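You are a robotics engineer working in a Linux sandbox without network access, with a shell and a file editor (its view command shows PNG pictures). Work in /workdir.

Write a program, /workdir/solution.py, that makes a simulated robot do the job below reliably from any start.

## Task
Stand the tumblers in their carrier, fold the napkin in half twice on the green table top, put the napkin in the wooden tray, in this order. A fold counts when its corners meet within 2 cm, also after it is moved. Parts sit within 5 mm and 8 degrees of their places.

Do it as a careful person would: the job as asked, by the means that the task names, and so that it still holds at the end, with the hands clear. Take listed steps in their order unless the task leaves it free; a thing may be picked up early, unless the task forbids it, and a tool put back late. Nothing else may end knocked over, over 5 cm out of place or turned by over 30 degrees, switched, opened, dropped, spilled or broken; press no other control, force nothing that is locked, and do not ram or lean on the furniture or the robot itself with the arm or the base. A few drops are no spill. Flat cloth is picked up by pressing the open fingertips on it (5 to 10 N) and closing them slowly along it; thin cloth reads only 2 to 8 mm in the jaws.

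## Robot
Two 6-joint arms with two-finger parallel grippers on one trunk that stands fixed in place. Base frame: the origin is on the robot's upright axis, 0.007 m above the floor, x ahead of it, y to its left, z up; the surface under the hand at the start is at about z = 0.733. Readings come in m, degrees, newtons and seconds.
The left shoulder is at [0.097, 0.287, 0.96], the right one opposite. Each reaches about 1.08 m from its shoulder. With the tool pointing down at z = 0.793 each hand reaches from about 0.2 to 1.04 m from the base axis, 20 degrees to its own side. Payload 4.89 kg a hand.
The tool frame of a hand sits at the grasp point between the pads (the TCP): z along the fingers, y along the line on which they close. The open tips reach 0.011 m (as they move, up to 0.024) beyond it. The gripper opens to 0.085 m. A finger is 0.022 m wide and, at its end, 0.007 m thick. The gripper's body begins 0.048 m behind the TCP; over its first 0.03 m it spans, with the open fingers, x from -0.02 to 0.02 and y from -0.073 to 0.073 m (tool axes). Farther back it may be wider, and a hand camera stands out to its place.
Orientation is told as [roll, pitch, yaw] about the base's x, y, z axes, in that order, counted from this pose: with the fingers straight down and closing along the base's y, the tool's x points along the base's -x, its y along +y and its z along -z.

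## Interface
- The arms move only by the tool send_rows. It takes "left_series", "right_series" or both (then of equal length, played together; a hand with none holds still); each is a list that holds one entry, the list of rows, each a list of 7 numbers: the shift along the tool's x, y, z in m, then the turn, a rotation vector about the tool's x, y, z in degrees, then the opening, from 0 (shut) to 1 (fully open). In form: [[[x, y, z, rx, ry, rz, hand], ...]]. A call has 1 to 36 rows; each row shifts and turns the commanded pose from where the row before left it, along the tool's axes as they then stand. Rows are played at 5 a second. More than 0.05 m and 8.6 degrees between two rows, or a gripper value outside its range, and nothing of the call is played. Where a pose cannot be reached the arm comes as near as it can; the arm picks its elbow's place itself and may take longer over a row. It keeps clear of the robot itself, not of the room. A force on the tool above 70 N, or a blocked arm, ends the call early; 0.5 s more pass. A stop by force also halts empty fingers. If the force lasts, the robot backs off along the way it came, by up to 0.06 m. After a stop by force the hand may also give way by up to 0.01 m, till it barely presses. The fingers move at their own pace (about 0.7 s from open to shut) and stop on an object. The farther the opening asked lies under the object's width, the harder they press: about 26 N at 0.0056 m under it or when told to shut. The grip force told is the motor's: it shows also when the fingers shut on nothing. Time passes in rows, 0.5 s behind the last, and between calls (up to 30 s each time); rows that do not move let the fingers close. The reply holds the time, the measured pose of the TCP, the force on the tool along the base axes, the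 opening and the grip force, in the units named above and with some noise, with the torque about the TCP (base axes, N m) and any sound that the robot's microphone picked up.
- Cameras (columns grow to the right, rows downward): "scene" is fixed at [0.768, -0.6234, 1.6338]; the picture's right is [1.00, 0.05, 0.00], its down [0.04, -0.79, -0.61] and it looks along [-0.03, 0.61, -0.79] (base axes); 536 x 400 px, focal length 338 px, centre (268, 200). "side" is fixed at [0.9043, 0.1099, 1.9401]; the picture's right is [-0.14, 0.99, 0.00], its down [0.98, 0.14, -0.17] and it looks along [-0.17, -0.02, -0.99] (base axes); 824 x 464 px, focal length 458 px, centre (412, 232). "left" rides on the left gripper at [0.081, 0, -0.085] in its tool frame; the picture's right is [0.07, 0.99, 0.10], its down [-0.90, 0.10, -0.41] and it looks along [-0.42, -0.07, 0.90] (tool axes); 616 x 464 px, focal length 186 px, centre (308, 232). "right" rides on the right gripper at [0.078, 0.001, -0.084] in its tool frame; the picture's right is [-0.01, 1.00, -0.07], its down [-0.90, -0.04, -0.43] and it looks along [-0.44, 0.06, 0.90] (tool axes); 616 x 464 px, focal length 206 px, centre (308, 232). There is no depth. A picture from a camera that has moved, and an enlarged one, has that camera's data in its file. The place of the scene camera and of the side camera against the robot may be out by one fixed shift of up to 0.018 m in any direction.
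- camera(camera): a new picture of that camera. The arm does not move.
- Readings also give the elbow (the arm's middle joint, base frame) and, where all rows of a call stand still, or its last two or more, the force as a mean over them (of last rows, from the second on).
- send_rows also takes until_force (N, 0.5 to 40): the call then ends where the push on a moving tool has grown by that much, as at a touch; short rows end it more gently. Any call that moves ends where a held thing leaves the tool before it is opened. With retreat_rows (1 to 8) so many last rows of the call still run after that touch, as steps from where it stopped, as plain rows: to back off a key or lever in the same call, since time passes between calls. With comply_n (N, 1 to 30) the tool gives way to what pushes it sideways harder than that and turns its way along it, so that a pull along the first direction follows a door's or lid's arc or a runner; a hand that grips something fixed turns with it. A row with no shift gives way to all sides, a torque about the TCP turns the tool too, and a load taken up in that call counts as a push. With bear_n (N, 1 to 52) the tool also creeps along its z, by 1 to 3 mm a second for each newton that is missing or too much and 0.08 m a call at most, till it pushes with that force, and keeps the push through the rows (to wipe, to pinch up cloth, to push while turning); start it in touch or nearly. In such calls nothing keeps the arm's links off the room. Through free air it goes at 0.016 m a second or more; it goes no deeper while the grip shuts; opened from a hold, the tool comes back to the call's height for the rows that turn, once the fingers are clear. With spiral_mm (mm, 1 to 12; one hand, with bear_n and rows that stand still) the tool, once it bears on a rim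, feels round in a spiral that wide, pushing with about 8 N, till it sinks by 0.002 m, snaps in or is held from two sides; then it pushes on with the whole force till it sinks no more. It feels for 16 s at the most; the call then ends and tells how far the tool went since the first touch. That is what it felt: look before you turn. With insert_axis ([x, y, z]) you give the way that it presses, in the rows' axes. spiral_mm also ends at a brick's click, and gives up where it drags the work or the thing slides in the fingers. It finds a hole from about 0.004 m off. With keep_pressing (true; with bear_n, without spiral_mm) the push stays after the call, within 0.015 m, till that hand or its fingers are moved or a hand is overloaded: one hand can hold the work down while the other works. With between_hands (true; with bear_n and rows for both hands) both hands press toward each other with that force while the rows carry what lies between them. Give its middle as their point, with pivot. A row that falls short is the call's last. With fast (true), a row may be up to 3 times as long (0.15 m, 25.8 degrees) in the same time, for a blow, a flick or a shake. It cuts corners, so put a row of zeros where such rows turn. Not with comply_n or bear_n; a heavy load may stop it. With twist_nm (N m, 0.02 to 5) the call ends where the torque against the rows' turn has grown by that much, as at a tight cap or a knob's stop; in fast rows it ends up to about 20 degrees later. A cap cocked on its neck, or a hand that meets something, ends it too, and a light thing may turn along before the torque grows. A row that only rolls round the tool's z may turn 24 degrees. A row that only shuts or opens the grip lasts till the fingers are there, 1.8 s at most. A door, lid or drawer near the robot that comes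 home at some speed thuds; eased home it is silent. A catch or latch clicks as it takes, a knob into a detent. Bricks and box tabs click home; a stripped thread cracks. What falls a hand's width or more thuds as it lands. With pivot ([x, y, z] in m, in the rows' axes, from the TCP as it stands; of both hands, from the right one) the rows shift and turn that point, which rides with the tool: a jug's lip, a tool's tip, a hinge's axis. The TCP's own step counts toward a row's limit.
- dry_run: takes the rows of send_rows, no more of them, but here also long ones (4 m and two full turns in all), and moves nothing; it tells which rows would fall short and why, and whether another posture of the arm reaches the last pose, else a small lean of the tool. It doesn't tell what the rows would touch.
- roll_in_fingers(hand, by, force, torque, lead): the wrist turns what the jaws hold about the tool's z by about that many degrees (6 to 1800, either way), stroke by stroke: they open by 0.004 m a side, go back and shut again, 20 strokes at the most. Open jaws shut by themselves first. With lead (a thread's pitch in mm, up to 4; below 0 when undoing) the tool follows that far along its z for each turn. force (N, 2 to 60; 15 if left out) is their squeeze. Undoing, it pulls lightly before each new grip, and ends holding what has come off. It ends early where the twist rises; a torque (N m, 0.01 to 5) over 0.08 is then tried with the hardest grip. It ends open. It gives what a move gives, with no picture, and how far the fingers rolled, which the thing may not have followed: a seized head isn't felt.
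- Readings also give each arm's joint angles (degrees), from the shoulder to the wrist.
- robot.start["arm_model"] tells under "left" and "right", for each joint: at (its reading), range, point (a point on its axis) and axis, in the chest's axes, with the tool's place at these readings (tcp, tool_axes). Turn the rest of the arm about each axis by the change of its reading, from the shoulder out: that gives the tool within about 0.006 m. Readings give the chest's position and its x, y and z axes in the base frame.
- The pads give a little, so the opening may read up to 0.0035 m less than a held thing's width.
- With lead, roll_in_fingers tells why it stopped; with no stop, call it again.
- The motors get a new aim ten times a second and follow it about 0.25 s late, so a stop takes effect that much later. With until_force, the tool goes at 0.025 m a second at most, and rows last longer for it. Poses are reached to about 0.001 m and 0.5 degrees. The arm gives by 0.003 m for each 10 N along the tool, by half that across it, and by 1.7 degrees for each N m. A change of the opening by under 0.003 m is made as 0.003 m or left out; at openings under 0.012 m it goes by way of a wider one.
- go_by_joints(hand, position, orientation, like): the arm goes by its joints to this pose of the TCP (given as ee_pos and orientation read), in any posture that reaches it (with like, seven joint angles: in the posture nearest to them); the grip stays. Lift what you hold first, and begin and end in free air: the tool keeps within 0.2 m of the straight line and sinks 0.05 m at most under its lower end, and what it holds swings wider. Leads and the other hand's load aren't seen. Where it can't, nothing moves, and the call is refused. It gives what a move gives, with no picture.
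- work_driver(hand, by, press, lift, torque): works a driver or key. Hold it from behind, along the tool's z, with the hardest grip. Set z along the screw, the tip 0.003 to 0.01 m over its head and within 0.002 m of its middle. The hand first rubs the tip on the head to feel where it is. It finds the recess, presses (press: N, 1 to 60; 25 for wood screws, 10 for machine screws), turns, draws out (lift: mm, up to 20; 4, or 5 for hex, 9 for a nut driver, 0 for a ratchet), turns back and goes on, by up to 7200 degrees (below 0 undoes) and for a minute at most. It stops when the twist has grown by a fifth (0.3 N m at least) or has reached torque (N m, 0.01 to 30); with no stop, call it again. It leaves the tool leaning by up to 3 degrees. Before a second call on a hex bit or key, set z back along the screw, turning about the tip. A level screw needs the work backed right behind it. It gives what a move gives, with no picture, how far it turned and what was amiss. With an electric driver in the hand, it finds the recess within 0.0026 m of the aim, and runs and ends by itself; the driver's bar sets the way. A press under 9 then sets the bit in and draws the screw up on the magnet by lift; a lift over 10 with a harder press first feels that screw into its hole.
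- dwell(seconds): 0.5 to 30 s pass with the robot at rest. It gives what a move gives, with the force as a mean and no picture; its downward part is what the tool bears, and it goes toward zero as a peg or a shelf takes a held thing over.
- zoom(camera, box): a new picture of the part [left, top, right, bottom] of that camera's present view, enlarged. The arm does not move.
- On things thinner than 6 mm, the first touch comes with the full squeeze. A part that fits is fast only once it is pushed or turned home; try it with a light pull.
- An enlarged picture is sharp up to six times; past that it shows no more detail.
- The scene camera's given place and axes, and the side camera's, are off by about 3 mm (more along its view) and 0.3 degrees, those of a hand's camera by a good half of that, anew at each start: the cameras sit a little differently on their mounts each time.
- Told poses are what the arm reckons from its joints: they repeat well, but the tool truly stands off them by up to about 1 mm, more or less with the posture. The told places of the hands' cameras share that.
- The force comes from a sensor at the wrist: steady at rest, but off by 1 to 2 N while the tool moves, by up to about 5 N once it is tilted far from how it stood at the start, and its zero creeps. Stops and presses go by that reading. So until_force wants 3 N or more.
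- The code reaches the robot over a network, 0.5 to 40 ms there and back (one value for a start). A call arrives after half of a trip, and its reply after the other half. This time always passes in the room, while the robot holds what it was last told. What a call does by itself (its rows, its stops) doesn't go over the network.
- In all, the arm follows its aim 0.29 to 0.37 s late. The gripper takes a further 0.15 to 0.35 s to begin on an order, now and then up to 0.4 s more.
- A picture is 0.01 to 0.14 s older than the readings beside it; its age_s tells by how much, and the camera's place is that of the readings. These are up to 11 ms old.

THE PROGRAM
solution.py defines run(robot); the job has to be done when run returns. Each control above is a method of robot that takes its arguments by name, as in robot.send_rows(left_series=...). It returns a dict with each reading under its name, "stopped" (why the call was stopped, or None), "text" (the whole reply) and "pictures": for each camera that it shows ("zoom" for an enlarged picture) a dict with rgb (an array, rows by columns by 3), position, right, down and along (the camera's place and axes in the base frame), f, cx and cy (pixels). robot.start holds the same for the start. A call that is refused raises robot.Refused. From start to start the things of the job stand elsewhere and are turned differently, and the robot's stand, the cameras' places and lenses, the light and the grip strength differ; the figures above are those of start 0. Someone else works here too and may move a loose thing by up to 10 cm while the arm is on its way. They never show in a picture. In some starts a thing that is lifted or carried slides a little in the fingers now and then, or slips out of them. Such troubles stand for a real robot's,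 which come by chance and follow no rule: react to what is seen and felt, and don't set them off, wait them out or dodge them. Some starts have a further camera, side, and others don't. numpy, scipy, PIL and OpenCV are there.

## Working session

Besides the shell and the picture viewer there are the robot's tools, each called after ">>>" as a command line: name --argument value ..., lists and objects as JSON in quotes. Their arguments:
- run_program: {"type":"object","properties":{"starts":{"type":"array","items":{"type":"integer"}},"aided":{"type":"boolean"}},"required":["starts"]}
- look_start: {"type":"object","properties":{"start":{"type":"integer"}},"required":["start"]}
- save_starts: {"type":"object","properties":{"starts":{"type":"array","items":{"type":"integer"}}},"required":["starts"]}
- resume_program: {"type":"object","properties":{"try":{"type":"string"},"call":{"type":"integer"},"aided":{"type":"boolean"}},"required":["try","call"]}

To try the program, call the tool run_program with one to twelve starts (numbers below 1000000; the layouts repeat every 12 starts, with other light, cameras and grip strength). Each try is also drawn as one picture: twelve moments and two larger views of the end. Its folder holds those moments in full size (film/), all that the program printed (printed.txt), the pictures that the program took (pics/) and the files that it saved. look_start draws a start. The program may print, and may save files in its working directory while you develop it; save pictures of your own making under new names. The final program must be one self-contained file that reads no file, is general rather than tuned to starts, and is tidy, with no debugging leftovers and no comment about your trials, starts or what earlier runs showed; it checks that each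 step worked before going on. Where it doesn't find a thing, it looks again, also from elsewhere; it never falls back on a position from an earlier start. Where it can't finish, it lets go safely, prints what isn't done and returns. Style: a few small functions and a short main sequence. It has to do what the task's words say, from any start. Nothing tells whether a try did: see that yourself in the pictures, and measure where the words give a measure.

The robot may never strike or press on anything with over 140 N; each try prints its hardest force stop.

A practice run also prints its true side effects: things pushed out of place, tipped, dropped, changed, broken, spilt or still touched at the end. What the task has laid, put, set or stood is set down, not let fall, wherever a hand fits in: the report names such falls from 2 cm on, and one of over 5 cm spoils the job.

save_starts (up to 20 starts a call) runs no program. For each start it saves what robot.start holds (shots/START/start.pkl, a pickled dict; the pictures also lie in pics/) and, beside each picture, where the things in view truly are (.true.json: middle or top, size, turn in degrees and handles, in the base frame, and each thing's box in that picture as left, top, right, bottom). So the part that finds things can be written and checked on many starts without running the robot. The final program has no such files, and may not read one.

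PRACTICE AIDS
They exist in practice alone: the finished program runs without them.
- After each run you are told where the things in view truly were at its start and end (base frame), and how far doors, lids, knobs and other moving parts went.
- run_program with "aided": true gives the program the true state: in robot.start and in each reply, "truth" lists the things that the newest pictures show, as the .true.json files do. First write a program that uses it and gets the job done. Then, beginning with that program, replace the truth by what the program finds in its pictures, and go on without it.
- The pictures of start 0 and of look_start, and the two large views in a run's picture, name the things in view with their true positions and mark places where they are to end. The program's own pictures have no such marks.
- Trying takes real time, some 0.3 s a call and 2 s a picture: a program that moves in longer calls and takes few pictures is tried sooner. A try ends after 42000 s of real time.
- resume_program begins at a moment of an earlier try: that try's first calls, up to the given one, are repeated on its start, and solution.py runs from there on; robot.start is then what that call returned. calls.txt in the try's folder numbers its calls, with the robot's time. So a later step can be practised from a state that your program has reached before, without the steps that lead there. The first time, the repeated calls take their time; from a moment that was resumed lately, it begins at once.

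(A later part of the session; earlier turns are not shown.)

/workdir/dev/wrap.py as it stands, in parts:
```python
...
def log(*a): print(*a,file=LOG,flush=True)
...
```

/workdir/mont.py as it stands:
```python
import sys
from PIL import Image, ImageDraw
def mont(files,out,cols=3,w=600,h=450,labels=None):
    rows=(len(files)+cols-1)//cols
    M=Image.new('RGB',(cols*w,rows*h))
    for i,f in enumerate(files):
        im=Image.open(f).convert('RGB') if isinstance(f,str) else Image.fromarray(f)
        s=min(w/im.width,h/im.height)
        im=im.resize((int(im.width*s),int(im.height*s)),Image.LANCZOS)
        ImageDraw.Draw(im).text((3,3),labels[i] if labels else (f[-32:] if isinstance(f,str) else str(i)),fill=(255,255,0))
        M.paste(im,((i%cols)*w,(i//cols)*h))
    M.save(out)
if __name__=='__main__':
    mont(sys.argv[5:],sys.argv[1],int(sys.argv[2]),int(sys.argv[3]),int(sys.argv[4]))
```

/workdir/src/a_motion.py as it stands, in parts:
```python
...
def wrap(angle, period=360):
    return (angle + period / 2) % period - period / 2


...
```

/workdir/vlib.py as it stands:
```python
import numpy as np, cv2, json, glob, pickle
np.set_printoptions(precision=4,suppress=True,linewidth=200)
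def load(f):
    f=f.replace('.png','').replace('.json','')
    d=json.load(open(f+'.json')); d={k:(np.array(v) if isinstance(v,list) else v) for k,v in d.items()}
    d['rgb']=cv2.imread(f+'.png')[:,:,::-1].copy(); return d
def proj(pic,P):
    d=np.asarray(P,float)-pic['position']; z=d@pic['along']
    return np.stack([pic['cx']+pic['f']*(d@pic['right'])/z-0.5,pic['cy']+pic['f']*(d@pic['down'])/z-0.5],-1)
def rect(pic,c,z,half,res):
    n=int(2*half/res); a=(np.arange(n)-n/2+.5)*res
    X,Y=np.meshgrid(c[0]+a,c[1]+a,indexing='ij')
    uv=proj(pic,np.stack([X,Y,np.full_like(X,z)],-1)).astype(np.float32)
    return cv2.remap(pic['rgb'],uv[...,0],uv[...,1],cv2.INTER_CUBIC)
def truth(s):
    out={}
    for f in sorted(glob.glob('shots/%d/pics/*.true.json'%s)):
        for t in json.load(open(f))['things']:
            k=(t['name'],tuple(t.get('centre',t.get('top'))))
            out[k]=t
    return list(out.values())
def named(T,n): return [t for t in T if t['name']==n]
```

>>> run_program --starts '[144,145,146,147,148,149,150,151,152,153,154,155]' --aided true

```text
start 144: the program ran to its end; ended at 122 s after 93 calls; force stops 0; side effects: none; picture: runs/010_start144/film.png
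truly, at the start (base frame, m): tumbler carrier middle [0.947, 0.45, 0.79], turned -45.0 degrees; steel tea tumbler middle [0.661, 0.309, 0.767], turned -81.0 degrees; steel tea tumbler middle [0.639, 0.391, 0.767], turned -85.0 degrees; steel tea tumbler middle [0.693, 0.63, 0.767], turned -56.0 degrees; steel tea tumbler middle [0.759, 0.311, 0.767], turned -90.0 degrees; steel tea tumbler middle [0.645, 0.513, 0.767], turned -174.0 degrees; steel tea tumbler middle [0.777, 0.533, 0.767], turned -83.0 degrees; napkin middle [0.823, 0.071, 0.734], its own corners [[0.645, 0.248, 0.733], [0.644, -0.105, 0.733], [1.001, -0.106, 0.733], [1.002, 0.247, 0.733]], 100% lying open; green table top top [0.938, 0.091, 0.733], turned -90.0 degrees; tea tray top [0.808, -0.298, 0.738], turned -103.0 degrees
truly, at the end (base frame, m): tumbler carrier middle [0.947, 0.45, 0.79], turned -45.0 degrees; steel tea tumbler middle [0.885, 0.435, 0.771], turned -129.0 degrees; steel tea tumbler middle [0.902, 0.496, 0.771], turned -76.0 degrees; steel tea tumbler middle [0.931, 0.39, 0.771], turned -24.0 degrees; steel tea tumbler middle [0.991, 0.407, 0.771], turned -59.0 degrees; steel tea tumbler middle [0.963, 0.512, 0.771], turned 135.0 degrees; steel tea tumbler middle [1.008, 0.468, 0.771], turned -102.0 degrees; napkin middle [0.823, 0.071, 0.734], its own corners [[0.645, 0.248, 0.733], [0.644, -0.105, 0.733], [1.001, -0.106, 0.733], [1.002, 0.247, 0.733]], 100% lying open; green table top top [0.938, 0.091, 0.733], turned -90.0 degrees; tea tray top [0.808, -0.298, 0.738], turned -103.0 degrees

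start 145: the program ran to its end; ended at 126 s after 100 calls; force stops 0; side effects: none; picture: runs/010_start145/film.png
truly, at the start (base frame, m): tumbler carrier middle [0.914, 0.455, 0.805], turned -90.0 degrees; steel tea tumbler middle [0.657, 0.364, 0.783], turned -159.0 degrees; steel tea tumbler middle [0.599, 0.458, 0.783], turned 98.0 degrees; steel tea tumbler middle [0.778, 0.408, 0.783], turned 81.0 degrees; steel tea tumbler middle [0.811, 0.652, 0.783], turned 14.0 degrees; steel tea tumbler middle [0.664, 0.607, 0.783], turned -93.0 degrees; steel tea tumbler middle [0.691, 0.534, 0.783], turned -154.0 degrees; napkin middle [0.855, 0.113, 0.749], its own corners [[0.662, 0.272, 0.749], [0.693, -0.079, 0.749], [1.049, -0.047, 0.749], [1.017, 0.304, 0.749]], 100% lying open; green table top top [0.961, 0.136, 0.748], turned -84.0 degrees; tea tray top [0.843, -0.249, 0.753], turned -88.0 degrees; wooden tray middle [0.843, -0.249, 0.759], turned -88.0 degrees
truly, at the end (base frame, m): tumbler carrier middle [0.914, 0.455, 0.805], turned -90.0 degrees; steel tea tumbler middle [0.913, 0.391, 0.787], turned -119.0 degrees; steel tea tumbler middle [0.858, 0.424, 0.787], turned 58.0 degrees; steel tea tumbler middle [0.968, 0.487, 0.787], turned 82.0 degrees; steel tea tumbler middle [0.969, 0.423, 0.787], turned 133.0 degrees; steel tea tumbler middle [0.858, 0.486, 0.787], turned -94.0 degrees; steel tea tumbler middle [0.913, 0.519, 0.787], turned -174.0 degrees; napkin middle [0.855, 0.113, 0.749], its own corners [[0.662, 0.272, 0.749], [0.693, -0.079, 0.749], [1.049, -0.047, 0.749], [1.017, 0.304, 0.749]], 100% lying open; green table top top [0.961, 0.136, 0.748], turned -84.0 degrees; tea tray top [0.843, -0.249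, 0.753], turned -88.0 degrees
TROUBLE 3 moved [ 0.0593 -0.0102]

start 146: the program ran to its end; ended at 125 s after 100 calls; force stops 0; side effects: none; picture: runs/010_start146/film.png
truly, at the start (base frame, m): tumbler carrier middle [0.897, 0.402, 0.806], turned 96.0 degrees; steel tea tumbler middle [0.632, 0.297, 0.782], turned 51.0 degrees; steel tea tumbler middle [0.633, 0.41, 0.782], turned -87.0 degrees; steel tea tumbler middle [0.596, 0.617, 0.782], turned -85.0 degrees; steel tea tumbler middle [0.712, 0.308, 0.782], turned 178.0 degrees; steel tea tumbler middle [0.717, 0.458, 0.782], turned -83.0 degrees; steel tea tumbler middle [0.707, 0.575, 0.782], turned 101.0 degrees; napkin middle [0.817, 0.068, 0.747], its own corners [[0.622, 0.226, 0.747], [0.655, -0.125, 0.747], [1.011, -0.091, 0.747], [0.978, 0.26, 0.747]], 100% lying open; green table top top [0.944, 0.088, 0.746], turned -85.0 degrees; tea tray top [0.897, -0.291, 0.751], turned -57.0 degrees
truly, at the end (base frame, m): tumbler carrier middle [0.897, 0.402, 0.806], turned 96.0 degrees; steel tea tumbler middle [0.842, 0.363, 0.786], turned 51.0 degrees; steel tea tumbler middle [0.904, 0.335, 0.786], turned -67.0 degrees; steel tea tumbler middle [0.836, 0.429, 0.786], turned -45.0 degrees; steel tea tumbler middle [0.957, 0.375, 0.786], turned 179.0 degrees; steel tea tumbler middle [0.889, 0.468, 0.786], turned -125.0 degrees; steel tea tumbler middle [0.95, 0.44, 0.786], turned 161.0 degrees; napkin middle [0.817, 0.068, 0.747], its own corners [[0.622, 0.226, 0.747], [0.655, -0.125, 0.747], [1.011, -0.091, 0.747], [0.978, 0.26, 0.747]], 100% lying open; green table top top [0.944, 0.088, 0.746], turned -85.0 degrees; tea tray top [0.897, -0.291, 0.751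], turned -57.0 degrees
TROUBLE 0 moved [-0.0315  0.0188]

start 147: the program ran to its end; ended at 120 s after 93 calls; force stops 0; side effects: none; picture: runs/010_start147/film.png
truly, at the start (base frame, m): tumbler carrier middle [0.892, 0.333, 0.792], turned -178.0 degrees; steel tea tumbler middle [0.654, 0.296, 0.77], turned 33.0 degrees; steel tea tumbler middle [0.694, 0.414, 0.77], turned -177.0 degrees; steel tea tumbler middle [0.617, 0.432, 0.77], turned -35.0 degrees; steel tea tumbler middle [0.721, 0.251, 0.77], turned -113.0 degrees; steel tea tumbler middle [0.736, 0.344, 0.77], turned -83.0 degrees; steel tea tumbler middle [0.818, 0.57, 0.77], turned 51.0 degrees; napkin middle [0.802, 0.025, 0.739], its own corners [[0.624, 0.186, 0.736], [0.647, -0.171, 0.739], [0.9, 0.051, 0.738], [0.981, 0.191, 0.736]], 83% lying open; green table top top [0.925, 0.015, 0.736], turned -89.0 degrees; tea tray top [0.859, -0.317, 0.741], turned -82.0 degrees
truly, at the end (base frame, m): tumbler carrier middle [0.892, 0.333, 0.792], turned -178.0 degrees; steel tea tumbler middle [0.863, 0.278, 0.774], turned 53.0 degrees; steel tea tumbler middle [0.921, 0.387, 0.774], turned 103.0 degrees; steel tea tumbler middle [0.829, 0.331, 0.774], turned 35.0 degrees; steel tea tumbler middle [0.925, 0.279, 0.774], turned -33.0 degrees; steel tea tumbler middle [0.954, 0.335, 0.774], turned -74.0 degrees; steel tea tumbler middle [0.86, 0.385, 0.774], turned 32.0 degrees; napkin middle [0.802, 0.025, 0.739], its own corners [[0.624, 0.186, 0.736], [0.647, -0.171, 0.739], [0.9, 0.051, 0.738], [0.981, 0.191, 0.736]], 83% lying open; green table top top [0.925, 0.015, 0.736], turned -89.0 degrees; tea tray top [0.859, -0.317, 0.741], turned -82.0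 degrees

start 148: the program ran to its end; ended at 118 s after 93 calls; force stops 0; side effects: none; picture: runs/010_start148/film.png
truly, at the start (base frame, m): tumbler carrier middle [0.889, 0.51, 0.793], turned -154.0 degrees; steel tea tumbler middle [0.633, 0.363, 0.771], turned 144.0 degrees; steel tea tumbler middle [0.612, 0.457, 0.771], turned -107.0 degrees; steel tea tumbler middle [0.6, 0.537, 0.771], turned -78.0 degrees; steel tea tumbler middle [0.736, 0.363, 0.771], turned -72.0 degrees; steel tea tumbler middle [0.69, 0.477, 0.771], turned 61.0 degrees; steel tea tumbler middle [0.727, 0.593, 0.771], turned -2.0 degrees; napkin middle [0.88, 0.135, 0.737], its own corners [[0.688, 0.294, 0.737], [0.717, -0.056, 0.737], [1.073, -0.026, 0.737], [1.043, 0.325, 0.737]], 100% lying open; green table top top [0.941, 0.15, 0.736], turned -86.0 degrees; tea tray top [0.815, -0.228, 0.741], turned -120.0 degrees; wooden tray middle [0.815, -0.228, 0.746], turned -120.0 degrees
truly, at the end (base frame, m): tumbler carrier middle [0.889, 0.51, 0.793], turned -154.0 degrees; steel tea tumbler middle [0.831, 0.483, 0.775], turned 94.0 degrees; steel tea tumbler middle [0.885, 0.448, 0.775], turned -36.0 degrees; steel tea tumbler middle [0.836, 0.546, 0.775], turned -77.0 degrees; steel tea tumbler middle [0.893, 0.573, 0.775], turned -122.0 degrees; steel tea tumbler middle [0.941, 0.476, 0.775], turned 1.0 degrees; steel tea tumbler middle [0.945, 0.538, 0.775], turned 2.0 degrees; napkin middle [0.88, 0.135, 0.737], its own corners [[0.688, 0.294, 0.737], [0.717, -0.056, 0.737], [1.073, -0.026, 0.737], [1.043, 0.325, 0.737]], 100% lying open; green table top top [0.941, 0.15, 0.736], turned -86.0 degrees; tea tray top [0.815, -0.228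, 0.741], turned -120.0 degrees

start 149: the program ran to its end; ended at 22 s after 17 calls; force stops 0; side effects: none; picture: runs/010_start149/film.png
truly, at the start (base frame, m): tumbler carrier middle [0.938, 0.168, 0.794], turned -67.0 degrees; steel tea tumbler middle [0.669, 0.13, 0.772], turned 163.0 degrees; steel tea tumbler middle [0.694, 0.471, 0.772], turned 13.0 degrees; steel tea tumbler middle [0.697, 0.291, 0.772], turned -92.0 degrees; steel tea tumbler middle [0.91, 0.381, 0.772], turned -127.0 degrees; steel tea tumbler middle [0.766, 0.174, 0.772], turned -95.0 degrees; steel tea tumbler middle [0.814, 0.369, 0.772], turned -83.0 degrees; napkin middle [0.791, -0.124, 0.741], its own corners [[0.645, 0.073, 0.739], [0.604, -0.278, 0.739], [0.959, -0.312, 0.746], [0.845, 0.016, 0.742]], 86% lying open; green table top top [0.92, -0.137, 0.738], turned -97.0 degrees; tea tray top [0.837, -0.527, 0.743], turned -74.0 degrees
truly, at the end (base frame, m): tumbler carrier middle [0.938, 0.168, 0.794], turned -67.0 degrees; steel tea tumbler middle [0.669, 0.13, 0.772], turned 163.0 degrees; steel tea tumbler middle [0.694, 0.471, 0.772], turned 13.0 degrees; steel tea tumbler middle [0.697, 0.291, 0.772], turned -92.0 degrees; steel tea tumbler middle [0.91, 0.381, 0.772], turned -127.0 degrees; steel tea tumbler middle [0.999, 0.16, 0.776], turned -115.0 degrees; steel tea tumbler middle [0.814, 0.369, 0.772], turned -83.0 degrees; napkin middle [0.791, -0.124, 0.741], its own corners [[0.645, 0.073, 0.739], [0.604, -0.278, 0.739], [0.959, -0.312, 0.746], [0.845, 0.016, 0.742]], 86% lying open; green table top top [0.92, -0.137, 0.738], turned -97.0 degrees; tea tray top [0.837, -0.527, 0.743], turned -74.0 degrees
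ERR Trouble('a hand did not get to its place')

start 150: the program ran to its end; ended at 123 s after 93 calls; force stops 0; side effects: none; picture: runs/010_start150/film.png
truly, at the start (base frame, m): tumbler carrier middle [0.96, 0.389, 0.8], turned -152.0 degrees; steel tea tumbler middle [0.759, 0.203, 0.775], turned -69.0 degrees; steel tea tumbler middle [0.623, 0.185, 0.775], turned -136.0 degrees; steel tea tumbler middle [0.599, 0.406, 0.775], turned 142.0 degrees; steel tea tumbler middle [0.609, 0.304, 0.775], turned -80.0 degrees; steel tea tumbler middle [0.741, 0.301, 0.775], turned -28.0 degrees; steel tea tumbler middle [0.707, 0.477, 0.775], turned -39.0 degrees; napkin middle [0.836, -0.034, 0.737], its own corners [[0.642, 0.124, 0.737], [0.674, -0.226, 0.737], [1.03, -0.194, 0.737], [0.997, 0.157, 0.737]], 99% lying open; green table top top [0.935, -0.022, 0.736], turned -87.0 degrees; tea tray top [0.842, -0.39, 0.741], turned -90.0 degrees; wooden tray middle [0.842, -0.39, 0.747], turned -90.0 degrees
truly, at the end (base frame, m): tumbler carrier middle [0.96, 0.389, 0.8], turned -152.0 degrees; steel tea tumbler middle [0.962, 0.46, 0.779], turned -109.0 degrees; steel tea tumbler middle [0.897, 0.356, 0.779], turned -176.0 degrees; steel tea tumbler middle [0.899, 0.426, 0.779], turned 143.0 degrees; steel tea tumbler middle [0.957, 0.319, 0.779], turned -49.0 degrees; steel tea tumbler middle [1.023, 0.422, 0.779], turned -48.0 degrees; steel tea tumbler middle [1.02, 0.352, 0.779], turned 91.0 degrees; napkin middle [0.836, -0.034, 0.737], its own corners [[0.642, 0.124, 0.737], [0.674, -0.226, 0.737], [1.03, -0.194, 0.737], [0.997, 0.157, 0.737]], 99% lying open; green table top top [0.935, -0.022, 0.736], turned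 -87.0 degrees; tea tray top [0.842, -0.39, 0.741], turned -90.0 degrees

start 151: the program ran to its end; ended at 24 s after 17 calls; force stops 0; side effects: none; picture: runs/010_start151/film.png
truly, at the start (base frame, m): tumbler carrier middle [0.942, 0.331, 0.792], turned 148.0 degrees; steel tea tumbler middle [0.672, 0.128, 0.768], turned -131.0 degrees; steel tea tumbler middle [0.719, 0.492, 0.768], turned 36.0 degrees; steel tea tumbler middle [0.669, 0.22, 0.768], turned -150.0 degrees; steel tea tumbler middle [0.791, 0.148, 0.768], turned -135.0 degrees; steel tea tumbler middle [0.737, 0.361, 0.768], turned 99.0 degrees; steel tea tumbler middle [0.926, 0.158, 0.768], turned 81.0 degrees; napkin middle [0.855, -0.132, 0.732], its own corners [[0.686, 0.052, 0.732], [0.668, -0.299, 0.732], [1.025, -0.317, 0.732], [1.042, 0.036, 0.732]], 99% lying open; green table top top [0.953, -0.121, 0.731], turned -93.0 degrees; tea tray top [0.878, -0.514, 0.736], turned -53.0 degrees
truly, at the end (base frame, m): tumbler carrier middle [0.942, 0.331, 0.792], turned 148.0 degrees; steel tea tumbler middle [0.672, 0.128, 0.768], turned -131.0 degrees; steel tea tumbler middle [0.719, 0.492, 0.768], turned 36.0 degrees; steel tea tumbler middle [0.669, 0.22, 0.768], turned -150.0 degrees; steel tea tumbler middle [0.791, 0.148, 0.768], turned -135.0 degrees; steel tea tumbler middle [0.737, 0.361, 0.768], turned 99.0 degrees; steel tea tumbler middle [0.999, 0.294, 0.772], turned 121.0 degrees; napkin middle [0.855, -0.132, 0.732], its own corners [[0.686, 0.052, 0.732], [0.668, -0.299, 0.732], [1.025, -0.317, 0.732], [1.042, 0.036, 0.732]], 99% lying open; green table top top [0.953, -0.121, 0.731], turned -93.0 degrees; tea tray top [0.878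, -0.514, 0.736], turned -53.0 degrees
ERR Trouble('a hand did not get to its place')

start 152: the program ran to its end; ended at 127 s after 93 calls; force stops 0; side effects: none; picture: runs/010_start152/film.png
truly, at the start (base frame, m): tumbler carrier middle [0.942, 0.376, 0.793], turned 86.0 degrees; steel tea tumbler middle [0.692, 0.306, 0.77], turned -13.0 degrees; steel tea tumbler middle [0.774, 0.495, 0.77], turned -135.0 degrees; steel tea tumbler middle [0.652, 0.426, 0.77], turned 81.0 degrees; steel tea tumbler middle [0.77, 0.232, 0.77], turned -125.0 degrees; steel tea tumbler middle [0.777, 0.334, 0.77], turned 173.0 degrees; steel tea tumbler middle [0.783, 0.413, 0.77], turned -83.0 degrees; napkin middle [0.883, 0.004, 0.737], its own corners [[0.692, 0.165, 0.737], [0.718, -0.186, 0.737], [1.075, -0.159, 0.737], [1.047, 0.193, 0.737]], 100% lying open; green table top top [1.003, 0.013, 0.736], turned -86.0 degrees; tea tray top [0.904, -0.365, 0.741], turned -116.0 degrees
truly, at the end (base frame, m): tumbler carrier middle [0.942, 0.376, 0.793], turned 86.0 degrees; steel tea tumbler middle [0.89, 0.41, 0.774], turned -13.0 degrees; steel tea tumbler middle [0.946, 0.438, 0.774], turned 175.0 degrees; steel tea tumbler middle [0.886, 0.349, 0.774], turned 171.0 degrees; steel tea tumbler middle [0.937, 0.313, 0.774], turned -85.0 degrees; steel tea tumbler middle [0.994, 0.34, 0.774], turned -67.0 degrees; steel tea tumbler middle [0.999, 0.403, 0.774], turned -133.0 degrees; napkin middle [0.883, 0.004, 0.737], its own corners [[0.692, 0.165, 0.737], [0.718, -0.186, 0.737], [1.075, -0.159, 0.737], [1.047, 0.193, 0.737]], 100% lying open; green table top top [1.003, 0.013, 0.736], turned -86.0 degrees; tea tray top [0.904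, -0.365, 0.741], turned -116.0 degrees

start 153: the program ran to its end; ended at 124 s after 93 calls; force stops 0; side effects: none; picture: runs/010_start153/film.png
truly, at the start (base frame, m): tumbler carrier middle [0.967, 0.445, 0.803], turned -25.0 degrees; steel tea tumbler middle [0.643, 0.311, 0.781], turned 165.0 degrees; steel tea tumbler middle [0.606, 0.411, 0.781], turned 111.0 degrees; steel tea tumbler middle [0.602, 0.532, 0.781], turned -131.0 degrees; steel tea tumbler middle [0.785, 0.324, 0.781], turned -82.0 degrees; steel tea tumbler middle [0.666, 0.569, 0.781], turned -8.0 degrees; steel tea tumbler middle [0.778, 0.464, 0.781], turned -12.0 degrees; napkin middle [0.815, 0.099, 0.749], its own corners [[0.639, 0.258, 0.747], [0.666, -0.094, 0.747], [0.797, -0.003, 0.747], [0.995, 0.277, 0.76]], 82% lying open; green table top top [0.95, 0.106, 0.746], turned -86.0 degrees; tea tray top [0.809, -0.239, 0.751], turned -85.0 degrees
truly, at the end (base frame, m): tumbler carrier middle [0.967, 0.444, 0.803], turned -26.0 degrees; steel tea tumbler middle [0.971, 0.382, 0.784], turned -155.0 degrees; steel tea tumbler middle [0.911, 0.471, 0.784], turned 110.0 degrees; steel tea tumbler middle [0.915, 0.409, 0.784], turned -170.0 degrees; steel tea tumbler middle [1.017, 0.479, 0.784], turned -60.0 degrees; steel tea tumbler middle [0.963, 0.507, 0.784], turned -48.0 degrees; steel tea tumbler middle [1.024, 0.416, 0.784], turned 117.0 degrees; napkin middle [0.815, 0.099, 0.749], its own corners [[0.639, 0.258, 0.747], [0.666, -0.094, 0.747], [0.797, -0.003, 0.747], [0.995, 0.277, 0.76]], 82% lying open; green table top top [0.95, 0.106, 0.746], turned -86.0 degrees; tea tray top [0.809, -0.239, 0.751], turned -85.0 degrees

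start 154: the program ran to its end; ended at 120 s after 93 calls; force stops 0; side effects: none; picture: runs/010_start154/film.png
truly, at the start (base frame, m): tumbler carrier middle [0.922, 0.419, 0.803], turned 23.0 degrees; steel tea tumbler middle [0.868, 0.616, 0.78], turned -176.0 degrees; steel tea tumbler middle [0.675, 0.301, 0.78], turned 136.0 degrees; steel tea tumbler middle [0.681, 0.52, 0.78], turned -131.0 degrees; steel tea tumbler middle [0.764, 0.302, 0.78], turned -71.0 degrees; steel tea tumbler middle [0.758, 0.436, 0.78], turned -102.0 degrees; steel tea tumbler middle [0.692, 0.375, 0.78], turned 75.0 degrees; napkin middle [0.874, 0.071, 0.747], its own corners [[0.686, 0.236, 0.746], [0.706, -0.116, 0.746], [1.063, -0.095, 0.746], [1.042, 0.257, 0.746]], 99% lying open; green table top top [0.971, 0.083, 0.746], turned -89.0 degrees; tea tray top [0.877, -0.323, 0.751], turned -117.0 degrees
truly, at the end (base frame, m): tumbler carrier middle [0.922, 0.419, 0.803], turned 23.0 degrees; steel tea tumbler middle [0.93, 0.481, 0.784], turned 135.0 degrees; steel tea tumbler middle [0.864, 0.395, 0.784], turned 42.0 degrees; steel tea tumbler middle [0.872, 0.457, 0.784], turned -130.0 degrees; steel tea tumbler middle [0.972, 0.382, 0.784], turned -132.0 degrees; steel tea tumbler middle [0.981, 0.443, 0.784], turned -111.0 degrees; steel tea tumbler middle [0.913, 0.356, 0.784], turned 86.0 degrees; napkin middle [0.874, 0.071, 0.747], its own corners [[0.686, 0.236, 0.746], [0.706, -0.116, 0.746], [1.063, -0.095, 0.746], [1.042, 0.257, 0.746]], 99% lying open; green table top top [0.971, 0.083, 0.746], turned -89.0 degrees; tea tray top [0.877, -0.323, 0.751], turned -117.0 degrees

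start 155: the program ran to its end; ended at 130 s after 100 calls; force stops 0; side effects: none; picture: runs/010_start155/film.png
truly, at the start (base frame, m): tumbler carrier middle [0.898, 0.373, 0.797], turned 117.0 degrees; steel tea tumbler middle [0.604, 0.285, 0.774], turned -103.0 degrees; steel tea tumbler middle [0.612, 0.395, 0.774], turned -90.0 degrees; steel tea tumbler middle [0.599, 0.562, 0.774], turned -41.0 degrees; steel tea tumbler middle [0.708, 0.284, 0.774], turned -93.0 degrees; steel tea tumbler middle [0.752, 0.415, 0.774], turned -116.0 degrees; steel tea tumbler middle [0.75, 0.54, 0.774], turned -15.0 degrees; napkin middle [0.806, 0.069, 0.738], its own corners [[0.608, 0.222, 0.738], [0.65, -0.128, 0.738], [1.005, -0.085, 0.738], [0.962, 0.265, 0.738]], 100% lying open; green table top top [0.925, 0.084, 0.737], turned -83.0 degrees; tea tray top [0.854, -0.327, 0.742], turned -100.0 degrees; wooden tray middle [0.854, -0.327, 0.748], turned -100.0 degrees
truly, at the end (base frame, m): tumbler carrier middle [0.898, 0.373, 0.797], turned 117.0 degrees; steel tea tumbler middle [0.861, 0.317, 0.778], turned -104.0 degrees; steel tea tumbler middle [0.868, 0.432, 0.778], turned -110.0 degrees; steel tea tumbler middle [0.831, 0.377, 0.778], turned 18.0 degrees; steel tea tumbler middle [0.934, 0.43, 0.778], turned -13.0 degrees; steel tea tumbler middle [0.965, 0.371, 0.778], turned -107.0 degrees; steel tea tumbler middle [0.928, 0.313, 0.778], turned 44.0 degrees; napkin middle [0.806, 0.069, 0.738], its own corners [[0.608, 0.222, 0.738], [0.65, -0.128, 0.738], [1.005, -0.085, 0.738], [0.962, 0.265, 0.738]], 100% lying open; green table top top [0.925, 0.084, 0.737], turned -83.0 degrees; tea tray top [0.854, -0.327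, 0.742], turned -100.0 degrees
TROUBLE 4 moved [ 0.0548 -0.0047]
```

```bash
cd /workdir; grep -B1 Traceback runs/010_start149/log.txt runs/010_start151/log.txt | cut -c1-330; head -22 runs/010_start144/log.txt | cut -c1-210; for d in runs/010*; do echo $d $(grep 'REL low' $d/log.txt | cut -d' ' -f3- | tr -s ' '); done; grep -h SEAT runs/010*/log.txt | tr -d '[]' | awk '{printf "%.1f ",$4}'; echo; grep -h PLAN runs/010_start14[47]/log.txt runs/010_start153/log.txt| cut -c1-120
```

```text
runs/010_start149/log.txt-#17 t22.5 r1.3   l [0.2658 0.3036 0.2945] F[0.0, -0.4, 0.2] w0.0851  ['left hand out of reach, approached as far as the arm can: row 5 (row 5: joint 3 at its end (1 is at the shoulder); short by 0.009 m and 2.0 degrees)']
runs/010_start149/log.txt:Traceback (most recent call last):
--
runs/010_start151/log.txt-#17 t23.7 r1.8   l [0.3093 0.4369 0.2415] F[-0.6, 0.6, 0.3] w0.0853  ['left hand out of reach, approached as far as the arm can: row 10 (row 10: joint 3 at its end (1 is at the shoulder); short by 0.005 m and 4.0 degrees)']
runs/010_start151/log.txt:Traceback (most recent call last):
#1 t2.5 r1.6   l [0.1537 0.2281 0.4667] F[-0.9, 0.0, 0.5] w0.0853 r [ 0.1544 -0.4115  0.4672] F[-0.1, 0.1, 0.1] w0.0853  
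#2 LOOK right run run NAP [[59, 157, 0], [58, -196, 0], [415, -197, 0], [416, 156, 0]]
#3 LOOK left run run NAP [[59, 157, 0], [58, -196, 0], [415, -197, 0], [416, 156, 0]]
TUMB [([0.075, 0.218, 0.034], 0), ([0.053, 0.3, 0.034], 0), ([0.107, 0.539, 0.034], 0), ([0.173, 0.22, 0.034], 0), ([0.059, 0.422, 0.034], 0), ([0.191, 0.442, 0.034], 0)] Carrier(centre=array([0.361, 0.359]), t
PLAN [0.191 0.442] 0 0.030204319310737145 hole [0.4219 0.3753] -20 15 0.007008185261326738
#4 t5.3 r1.8   l [0.1918 0.4419 0.1204] F[-0.2, 0.7, 0.4] w0.0745  
#5 LOOK left run run NAP [[59, 157, 0], [58, -196, 0], [415, -197, 0], [416, 156, 0]]
#6 t6.2 r0.6   l [0.1908 0.4421 0.0992] F[-0.4, 1.3, 0.3] w0.0745  
#7 t8.0 r1.2  {'until_force': 6} l [0.1906 0.442  0.0704] F[-0.9, -0.1, 0.8] w0.0745  
#8 t9.4 r1.3 grip  l [0.1907 0.442  0.0705] F[-0.7, -0.2, 1.4] w0.0528  
#9 t12.9 r3.8   l [0.4159 0.3753 0.2148] F[0.3, -0.1, -0.9] w0.0528  
#10 LOOK left run run NAP [[59, 157, 0], [58, -196, 0], [415, -197, 0], [416, 156, 0]]
REL high [ 0.8  1.6 -0.6] 0 0.0528
#11 t14.2 r1.3   l [0.4215 0.3748 0.1635] F[-0.8, 1.2, -0.9] w0.0528  
#12 t15.4 r1.4   l [0.4217 0.3761 0.1133] F[-0.7, 0.1, -0.4] w0.0528  
#13 LOOK left run run NAP [[59, 157, 0], [58, -196, 0], [415, -197, 0], [416, 156, 0]]
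REL low [ 0.8  1.9 -0. ] 0 0.0528
#14 t18.1 r3.0  {'until_force': 5} l [0.4217 0.375  0.0739] F[-1.0, 0.2, 0.9] w0.0528 STOP stopped in row 9 (left hand): the force on the tool changed by as much as was asked; the commanded pose now lies on the
SEAT [ 0.1744 -0.4688  0.2023]
#15 t20.4 r1.9 grip  l [0.4219 0.3752 0.0729] F[-1.4, 0.2, 0.1] w0.0615  
#16 t22.0 r1.1   l [0.4218 0.3754 0.163 ] F[-0.6, 0.1, -0.2] w0.0615  
#17 t23.7 r1.1   l [0.2601 0.3592 0.2997] F[0.3, 0.5, -0.7] w0.0853  
runs/010_start144 [ 0.8 1.9 -0. ] 0 0.0528 [-0.8 0.9 -0.1] 0 0.0519 [0.7 0.4 0.7] 1 0.0528 [-0.9 1.4 0.2] 0 0.0528 [0.8 1.2 0.4] 0 0.0519 [2.4 0.9 0.6] 0 0.0525
runs/010_start145 [ 0.5 -0.6 -0.2] 0 0.0524 [ 0.9 0.3 -0. ] 0 0.0531 [ 1. -1. -0.9] 1 0.0524 [ 0.5 -0.5 -0.5] 0 0.0536 [ 0.1 -0.6 -0.5] 0 0.0529 [ 0.5 -0.3 0.8] 1 0.0536
runs/010_start146 [ 1. -0.3 -0.2] 0 0.0553 [ 0.3 0.4 -0.2] 0 0.0553 [-0. -0. 0.2] 0 0.0555 [ 0.7 -0.4 0.4] 0 0.0555 [ 0.3 0. -1. ] 0 0.0553 [ 0.1 -0.1 -0.6] 1 0.0555
runs/010_start147 [-0.1 -0.4 0.6] 0 0.0515 [ 1.4 -0. 0.5] 0 0.0524 [-0.7 -0.6 0.3] 0 0.0513 [ 0.6 -0.5 0.4] 1 0.052 [-0.7 -0.5 -0.4] 0 0.0513 [-0.3 -0.2 0.3] 0 0.052
runs/010_start148 [-0.1 0. -0.9] 1 0.0528 [ 0.7 0.2 -0.2] 0 0.0528 [ 0.3 0.3 -0.2] 0 0.052 [ 0.1 -0. -0.7] 1 0.0525 [ 0.6 0.7 -0.8] 0 0.0525 [ 0.8 0.5 -0.5] 0 0.0531
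runs/010_start149 [-1. -0. -0.1] 0 0.052
runs/010_start150 [ 0.1 -0.3 0.5] 0 0.0595 [-0.1 -0. -0.4] 0 0.06 [-0.1 0.2 -0.1] 0 0.0595 [-0.3 0.9 -0.1] 0 0.0595 [ 0.9 -0.4 -0.7] 0 0.06 [ 0.8 0.1 -0.9] 0 0.06
runs/010_start151 [0.1 0.3 0.2] 0 0.0564
runs/010_start152 [-0.7 -0.4 -0.3] 0 0.0517 [ 1.6 0.6 -0.3] 1 0.0524 [ 0.1 -0.4 -0.2] 1 0.0524 [ 1. -0.2 0.2] 0 0.0513 [ 0.6 -0.7 -0.1] 0 0.0524 [ 0.7 0.5 -0.3] 0 0.0513
runs/010_start153 [0.3 0.4 0.4] 0 0.0525 [ 0.1 -0. -0.3] 0 0.0525 [-0.1 0.1 0.1] 0 0.0528 [-0.4 -0.2 -0.1] 1 0.0525 [-1.1 -0.3 -0.4] 0 0.0518 [ 0.2 0.5 -0.2] 0 0.0525
runs/010_start154 [-0.7 -0.1 0.6] 0 0.0516 [ 1. 0.1 -0.1] 1 0.0525 [-0.8 0.1 0.2] 0 0.0525 [ 0.9 -0.1 0.1] 1 0.0528 [-1.1 0.3 0. ] 0 0.0525 [-2.3 0.4 13.6] 0 0.0525
runs/010_start155 [0.3 0.5 0.4] 0 0.056 [-0.6 -0. -0.1] 0 0.0557 [ 0.3 0.6 -0.7] 0 0.0557 [ 0.5 -0.3 0.1] 0 0.056 [-0.3 -0. -0.7] 0 0.056 [0.4 0.8 0. ] 0 0.0557
0.2 0.3 0.9 0.9 1.2 1.3 0.3 1.0 0.3 0.8 0.3 1.8 1.1 1.6 1.2 0.7 0.4 0.8 1.3 1.2 1.2 0.7 0.1 0.9 0.7 0.6 1.0 0.4 0.9 1.1 0.6 1.5 1.3 1.2 1.5 1.6 0.6 0.7 1.0 0.8 1.2 1.2 1.4 1.1 0.9 3.3 1.1 0.9 -0.0 1.1 1.3 1.1 0.4 1.0 0.7 14.4 1.5 1.0 0.7 1.4 0.5 1.1 
PLAN [0.191 0.442] 0 0.030204319310737145 hole [0.4219 0.3753] -20 15 0.007008185261326738
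PLAN [0.173 0.22 ] 40 0.011996249529621392 hole [0.4056 0.3144] 70 30 0.01204442763716887
PLAN [0.059 0.422] 0 0.035914723618422205 hole [0.3773 0.4199] -50 10 0.01291869119675418
PLAN [0.107 0.539] 0 0.1508722450505183 hole [0.3447 0.2981] 30 0 0.01439846217738536
PLAN [0.053 0.3  ] -10 0.011935074412346548 hole [0.3164 0.4036] 0 0 0.014091432255972643
PLAN [0.075 0.218] 0 0.2067271641233641 hole [0.3001 0.3427] -50 5 0.003283935043839122
PLAN [0.1688 0.3322] -10 0.017465277516508847 hole [0.3863 0.3196] 0 5 0.01655639690477146
PLAN [0.1521 0.2395] 0 0.028943140240923815 hole [0.3564 0.2656] 80 0 0.01642644208925168
PLAN [0.128 0.403] 0 0.03833796235925635 hole [0.3545 0.3725] -80 0 0.01781206812151333
PLAN [0.0859 0.2857] 0 0.05208225609326841 hole [0.2946 0.2645] 20 0 0.01693789836456147
PLAN [0.2547 0.5568] 0 0.11973893079607578 hole [0.2927 0.3715] -20 0 0.01827855858873331
PLAN [0.0513 0.4223] 0 0.1910188742378215 hole [0.2628 0.3174] 70 10 0.003439361341022655
PLAN [0.2054 0.3691] 0 0.05219167017436089 hole [0.4472 0.3067] 130 -25 0.005773103914702413
PLAN [0.2026 0.229 ] 0 0.019483743353996642 hole [0.4461 0.3691] 20 20 -0.00015439168476107795
PLAN [0.101  0.4817] 0 0.027880678499122045 hole [0.3925 0.3984] -40 5 0.012618999450442364
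PLAN [0.06   0.2259] 0 0.023861845330361058 hole [0.3925 0.2736] 40 10 0.015000193107892294
PLAN [0.0301 0.3283] 0 0.036272452479246334 hole [0.3385 0.3672] 0 0 0.016857377222046287
PLAN [0.0346 0.4492] 0 0.2582190203238405 hole [0.3385 0.3048] -40 15 0.0033870315161880875
```

```bash
cd /workdir
ls runs/010_start144/pics | head -20 | tr '\n' ' '; cat >> vlib.py <<'EOF'
def views(d):
    V=pickle.load(open(d+'/views.pkl','rb')); F=[f for f in sorted(glob.glob(d+'/pics/*.png')) if '/000_' not in f]
    if len(F)!=len(V): print('count differs',d,len(F),len(V))
    for v,f in zip(V,F): v['file']=f
    return V
def rgb(v): return cv2.imread(v['file'])[:,:,::-1].copy()
EOF
python3 -c "
from vlib import *
from mont import mont
fs=[]
for i,d in enumerate(sorted(glob.glob('runs/010*'))):
    V=views(d); fs.append(V[i%2]['file'])
mont(fs,'v/a.png',4,490,370)
"
```

```text
000_left.json 000_left.png 000_right.json 000_right.png 000_scene.json 000_scene.png 000_side.json 000_side.png 002_right.json 002_right.png 003_left.json 003_left.png 006_left.json 006_left.png 012_left.json 012_left.png 015_left.json 015_left.png 022_left.json 022_left.png 
```

View /workdir/v/a.png

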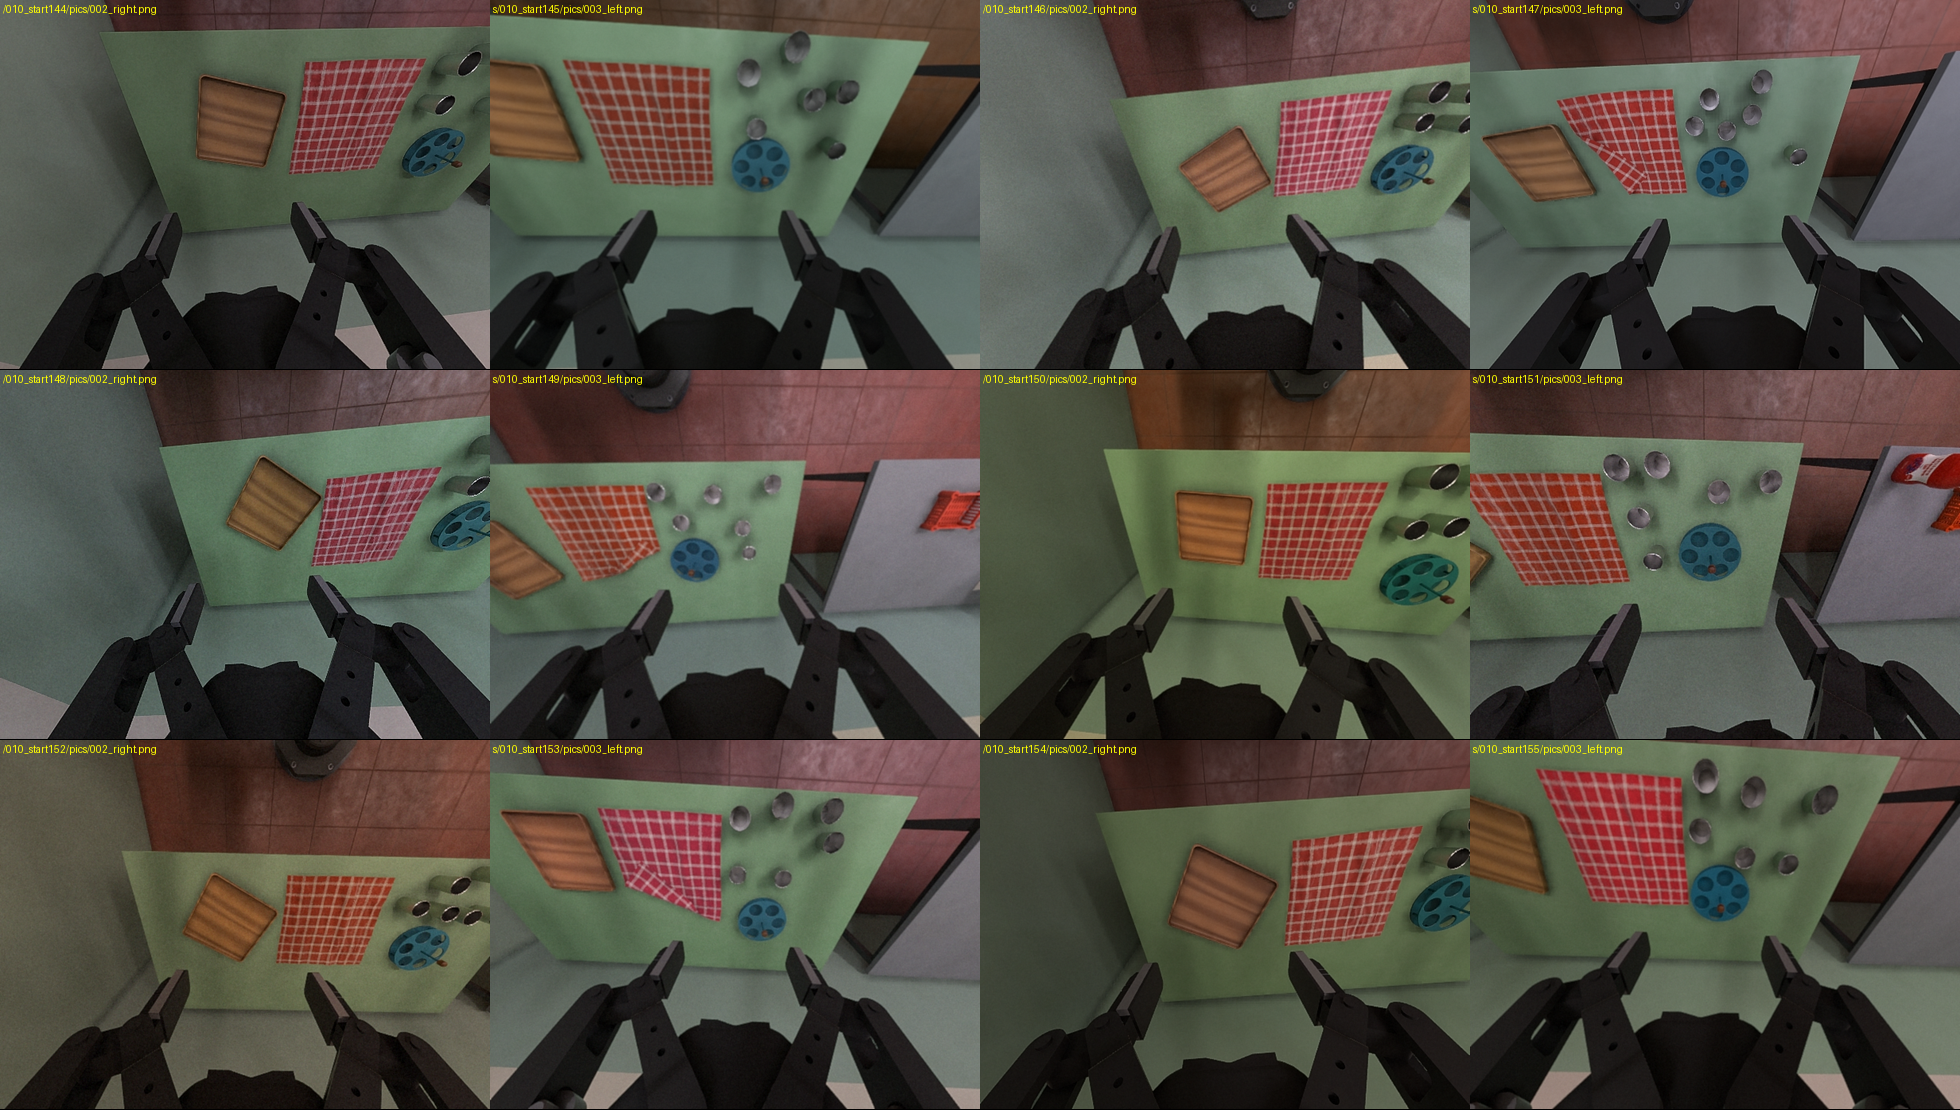

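```bash
cd /workdir && cat > /tmp/c.py <<'EOF'
import sys; sys.path.insert(0,'/workdir')
from vlib import *
def pj(v,P):
    d=(np.asarray(P)-v['place'])@v['axes'].T
    return v['centre']-0.5+v['f']*d[...,:2]/d[...,2:]
def samp(v,im,P):
    uv=pj(v,P).round().astype(int); ok=(uv[:,0]>=0)&(uv[:,0]<616)&(uv[:,1]>=0)&(uv[:,1]<464)
    return im[uv[ok,1],uv[ok,0]]
rs=np.random.RandomState(0)
np.set_printoptions(precision=2)
def disc(c,r,z): a=rs.rand(400)*6.28; q=np.sqrt(rs.rand(400))*r; return np.c_[c[0]+q*np.cos(a),c[1]+q*np.sin(a),np.full(400,z)]
for d in sorted(glob.glob('runs/010*')):
  for v in views(d)[:2]:
    im=cv2.GaussianBlur(rgb(v).astype(np.float32),(0,0),0.8)+4; L=np.log(im); F=np.dstack([L[...,0]-L[...,1],L[...,2]-L[...,1],L.mean(2)])
    T=v['truth']; n=T['napkin'][0]['centre']
    tab=samp(v,F,np.c_[np.full(300,0.025),n[1]+np.linspace(-.3,.15,300),np.zeros(300)]); t=np.median(tab,0)
    q=lambda P,k=0:' '.join('%5.2f'%x for x in np.percentile((samp(v,F,P)-t)[:,k],[5,50,95]))
    m=lambda P:' '.join('%5.2f'%x for x in np.median(samp(v,F,P)-t,0))
    o=[d[-3:],v['hand'][0],'tab',' '.join('%5.2f'%x for x in t),'| nap',q(disc(n,.1,0)),'b',m(disc(n,.1,0))[6:],'| floor',m(disc([-.04,n[1]],.02,0))]
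    if v['hand']=='left':
        c=T['tumbler carrier'][0]['centre']; P=np.concatenate([disc(x['centre'],.022,.07) for x in T['steel tea tumbler']])
        o+=['| car',m(disc(c,.09,.03)),'| tum',q(P),'b',q(P,1)]
    else:
        tr=named(truth(int(d[-3:])%12),'tea tray')[0]['top']; c=(np.array(tr)-v['origin'])@v['frame']; o+=['| tray',m(disc(c,.1,0))]
    print(*o)
EOF
python3 /tmp/c.py 2>/dev/null
```

```text
144 r tab -0.15 -0.22  4.61 | nap  0.44  0.90  1.18 b  0.24 -0.25 | floor  0.50  0.26 -0.30 | tray  0.49 -0.11 -0.24
144 l tab -0.18 -0.29  4.70 | nap  0.50  0.97  1.37 b  0.23 -0.24 | floor  0.71  0.20 -0.68 | car -0.58  0.46 -0.55 | tum  0.24  0.26  0.28 b  0.25  0.30  0.33
145 r tab -0.13 -0.29  5.01 | nap  0.39  0.62  0.99 b  0.12 -0.37 | floor  0.47  0.02 -0.56 | tray  0.52 -0.12 -0.30
145 l tab -0.21 -0.21  4.84 | nap  0.38  0.66  1.05 b  0.05 -0.43 | floor  0.51 -0.12 -0.85 | car -0.41  0.36 -0.67 | tum  0.14  0.18  0.20 b  0.13  0.20  0.22
146 r tab -0.14 -0.21  4.90 | nap  0.44  0.74  1.12 b  0.31 -0.09 | floor  0.51  0.20 -0.43 | tray  0.51 -0.06 -0.27
146 l tab -0.17 -0.33  4.82 | nap  0.50  0.88  1.27 b  0.36 -0.17 | floor  0.71  0.14 -0.87 | car -0.56  0.43 -0.58 | tum  0.23  0.25  0.27 b  0.22  0.26  0.30
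147 r tab -0.13 -0.20  4.85 | nap  0.46  0.87  1.39 b  0.12 -0.32 | floor  0.50  0.16 -0.30 | tray  0.51 -0.20 -0.25
147 l tab -0.17 -0.13  4.77 | nap  0.49  0.91  1.31 b  0.11 -0.27 | floor  0.67 -0.02 -0.88 | car -0.58  0.36 -0.65 | tum  0.19  0.21  0.23 b  0.13  0.19  0.21
148 r tab -0.23 -0.18  4.84 | nap  0.49  0.78  1.23 b  0.30 -0.28 | floor  0.46  0.18 -0.27 | tray  0.51 -0.27 -0.41
148 l tab -0.20 -0.24  4.87 | nap  0.55  0.99  1.40 b  0.39 -0.27 | floor  0.63  0.15 -0.82 | car -0.56  0.31 -0.62 | tum  0.21  0.27  0.29 b  0.21  0.31  0.34
149 r tab -0.22 -0.22  4.61 | nap  0.48  0.92  1.32 b -0.07 -0.43 | floor   nan   nan   nan | tray  0.59 -0.17 -0.27
149 l tab -0.19 -0.22  4.76 | nap  0.52  0.73  1.10 b  0.04 -0.21 | floor  0.72  0.09 -1.02 | car -0.38  0.45 -0.47 | tum  0.19  0.25  0.27 b  0.17  0.23  0.25
150 r tab -0.15 -0.40  4.83 | nap  0.46  0.83  1.32 b  0.21 -0.42 | floor  0.52  0.08 -0.53 | tray  0.61 -0.19 -0.34
150 l tab -0.18 -0.32  4.90 | nap  0.45  0.84  1.27 b  0.15 -0.37 | floor  0.62 -0.24 -1.18 | car -0.82  0.27 -0.83 | tum  0.21  0.22  0.24 b  0.19  0.22  0.25
151 r tab -0.29 -0.28  4.60 | nap  0.51  0.90  1.38 b  0.05 -0.48 | floor  0.46  0.23 -0.32 | tray  0.48 -0.22 -0.31
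151 l tab -0.15 -0.22  4.72 | nap  0.47  0.77  1.22 b  0.03 -0.36 | floor  0.57  0.07 -0.91 | car -0.52  0.36 -0.69 | tum  0.22  0.24  0.26 b  0.23  0.25  0.28
152 r tab -0.03 -0.30  4.75 | nap  0.40  0.70  1.03 b -0.00 -0.35 | floor  0.51  0.10 -0.50 | tray  0.47 -0.28 -0.36
152 l tab -0.12 -0.28  4.78 | nap  0.40  0.70  1.01 b  0.00 -0.33 | floor  0.56 -0.01 -1.09 | car -0.57  0.39 -0.47 | tum  0.19  0.21  0.23 b  0.16  0.19  0.21
153 r tab -0.26 -0.22  4.78 | nap  0.52  0.81  1.20 b  0.28 -0.20 | floor  0.51  0.22 -0.17 | tray  0.57 -0.12 -0.33
153 l tab -0.18 -0.25  4.78 | nap  0.55  0.94  1.36 b  0.40 -0.16 | floor  0.63  0.25 -0.65 | car -0.42  0.41 -0.52 | tum  0.21  0.25  0.27 b  0.20  0.24  0.27
154 r tab -0.12 -0.31  4.65 | nap  0.41  0.74  1.14 b  0.18 -0.20 | floor  0.52  0.25 -0.40 | tray  0.54 -0.02 -0.25
154 l tab -0.19 -0.30  4.83 | nap  0.41  0.82  1.11 b -0.01 -0.30 | floor  0.60  0.10 -0.79 | car -0.64  0.41 -0.67 | tum  0.19  0.22  0.24 b  0.18  0.24  0.27
155 r tab -0.24 -0.27  4.78 | nap  0.49  0.91  1.41 b  0.33 -0.08 | floor  0.46  0.24 -0.19 | tray  0.46 -0.15 -0.32
155 l tab -0.15 -0.29  4.61 | nap  0.57  0.95  1.62 b  0.33 -0.19 | floor   nan   nan   nan | car -0.85  0.49 -0.72 | tum  0.22  0.24  0.26 b  0.21  0.25  0.29
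```

```bash
cd /workdir && python3 -c "
from vlib import *
from mont import mont
V=views('runs/010_start154')
fs=[V[i]['file'] for i in (2,3,4,5,22,23,24,25)]
V=views('runs/010_start144')
fs+=[V[i]['file'] for i in (6,7,8,25)]
mont(fs,'v/a.png',4,490,370)
"
```

```text
(no output)
```

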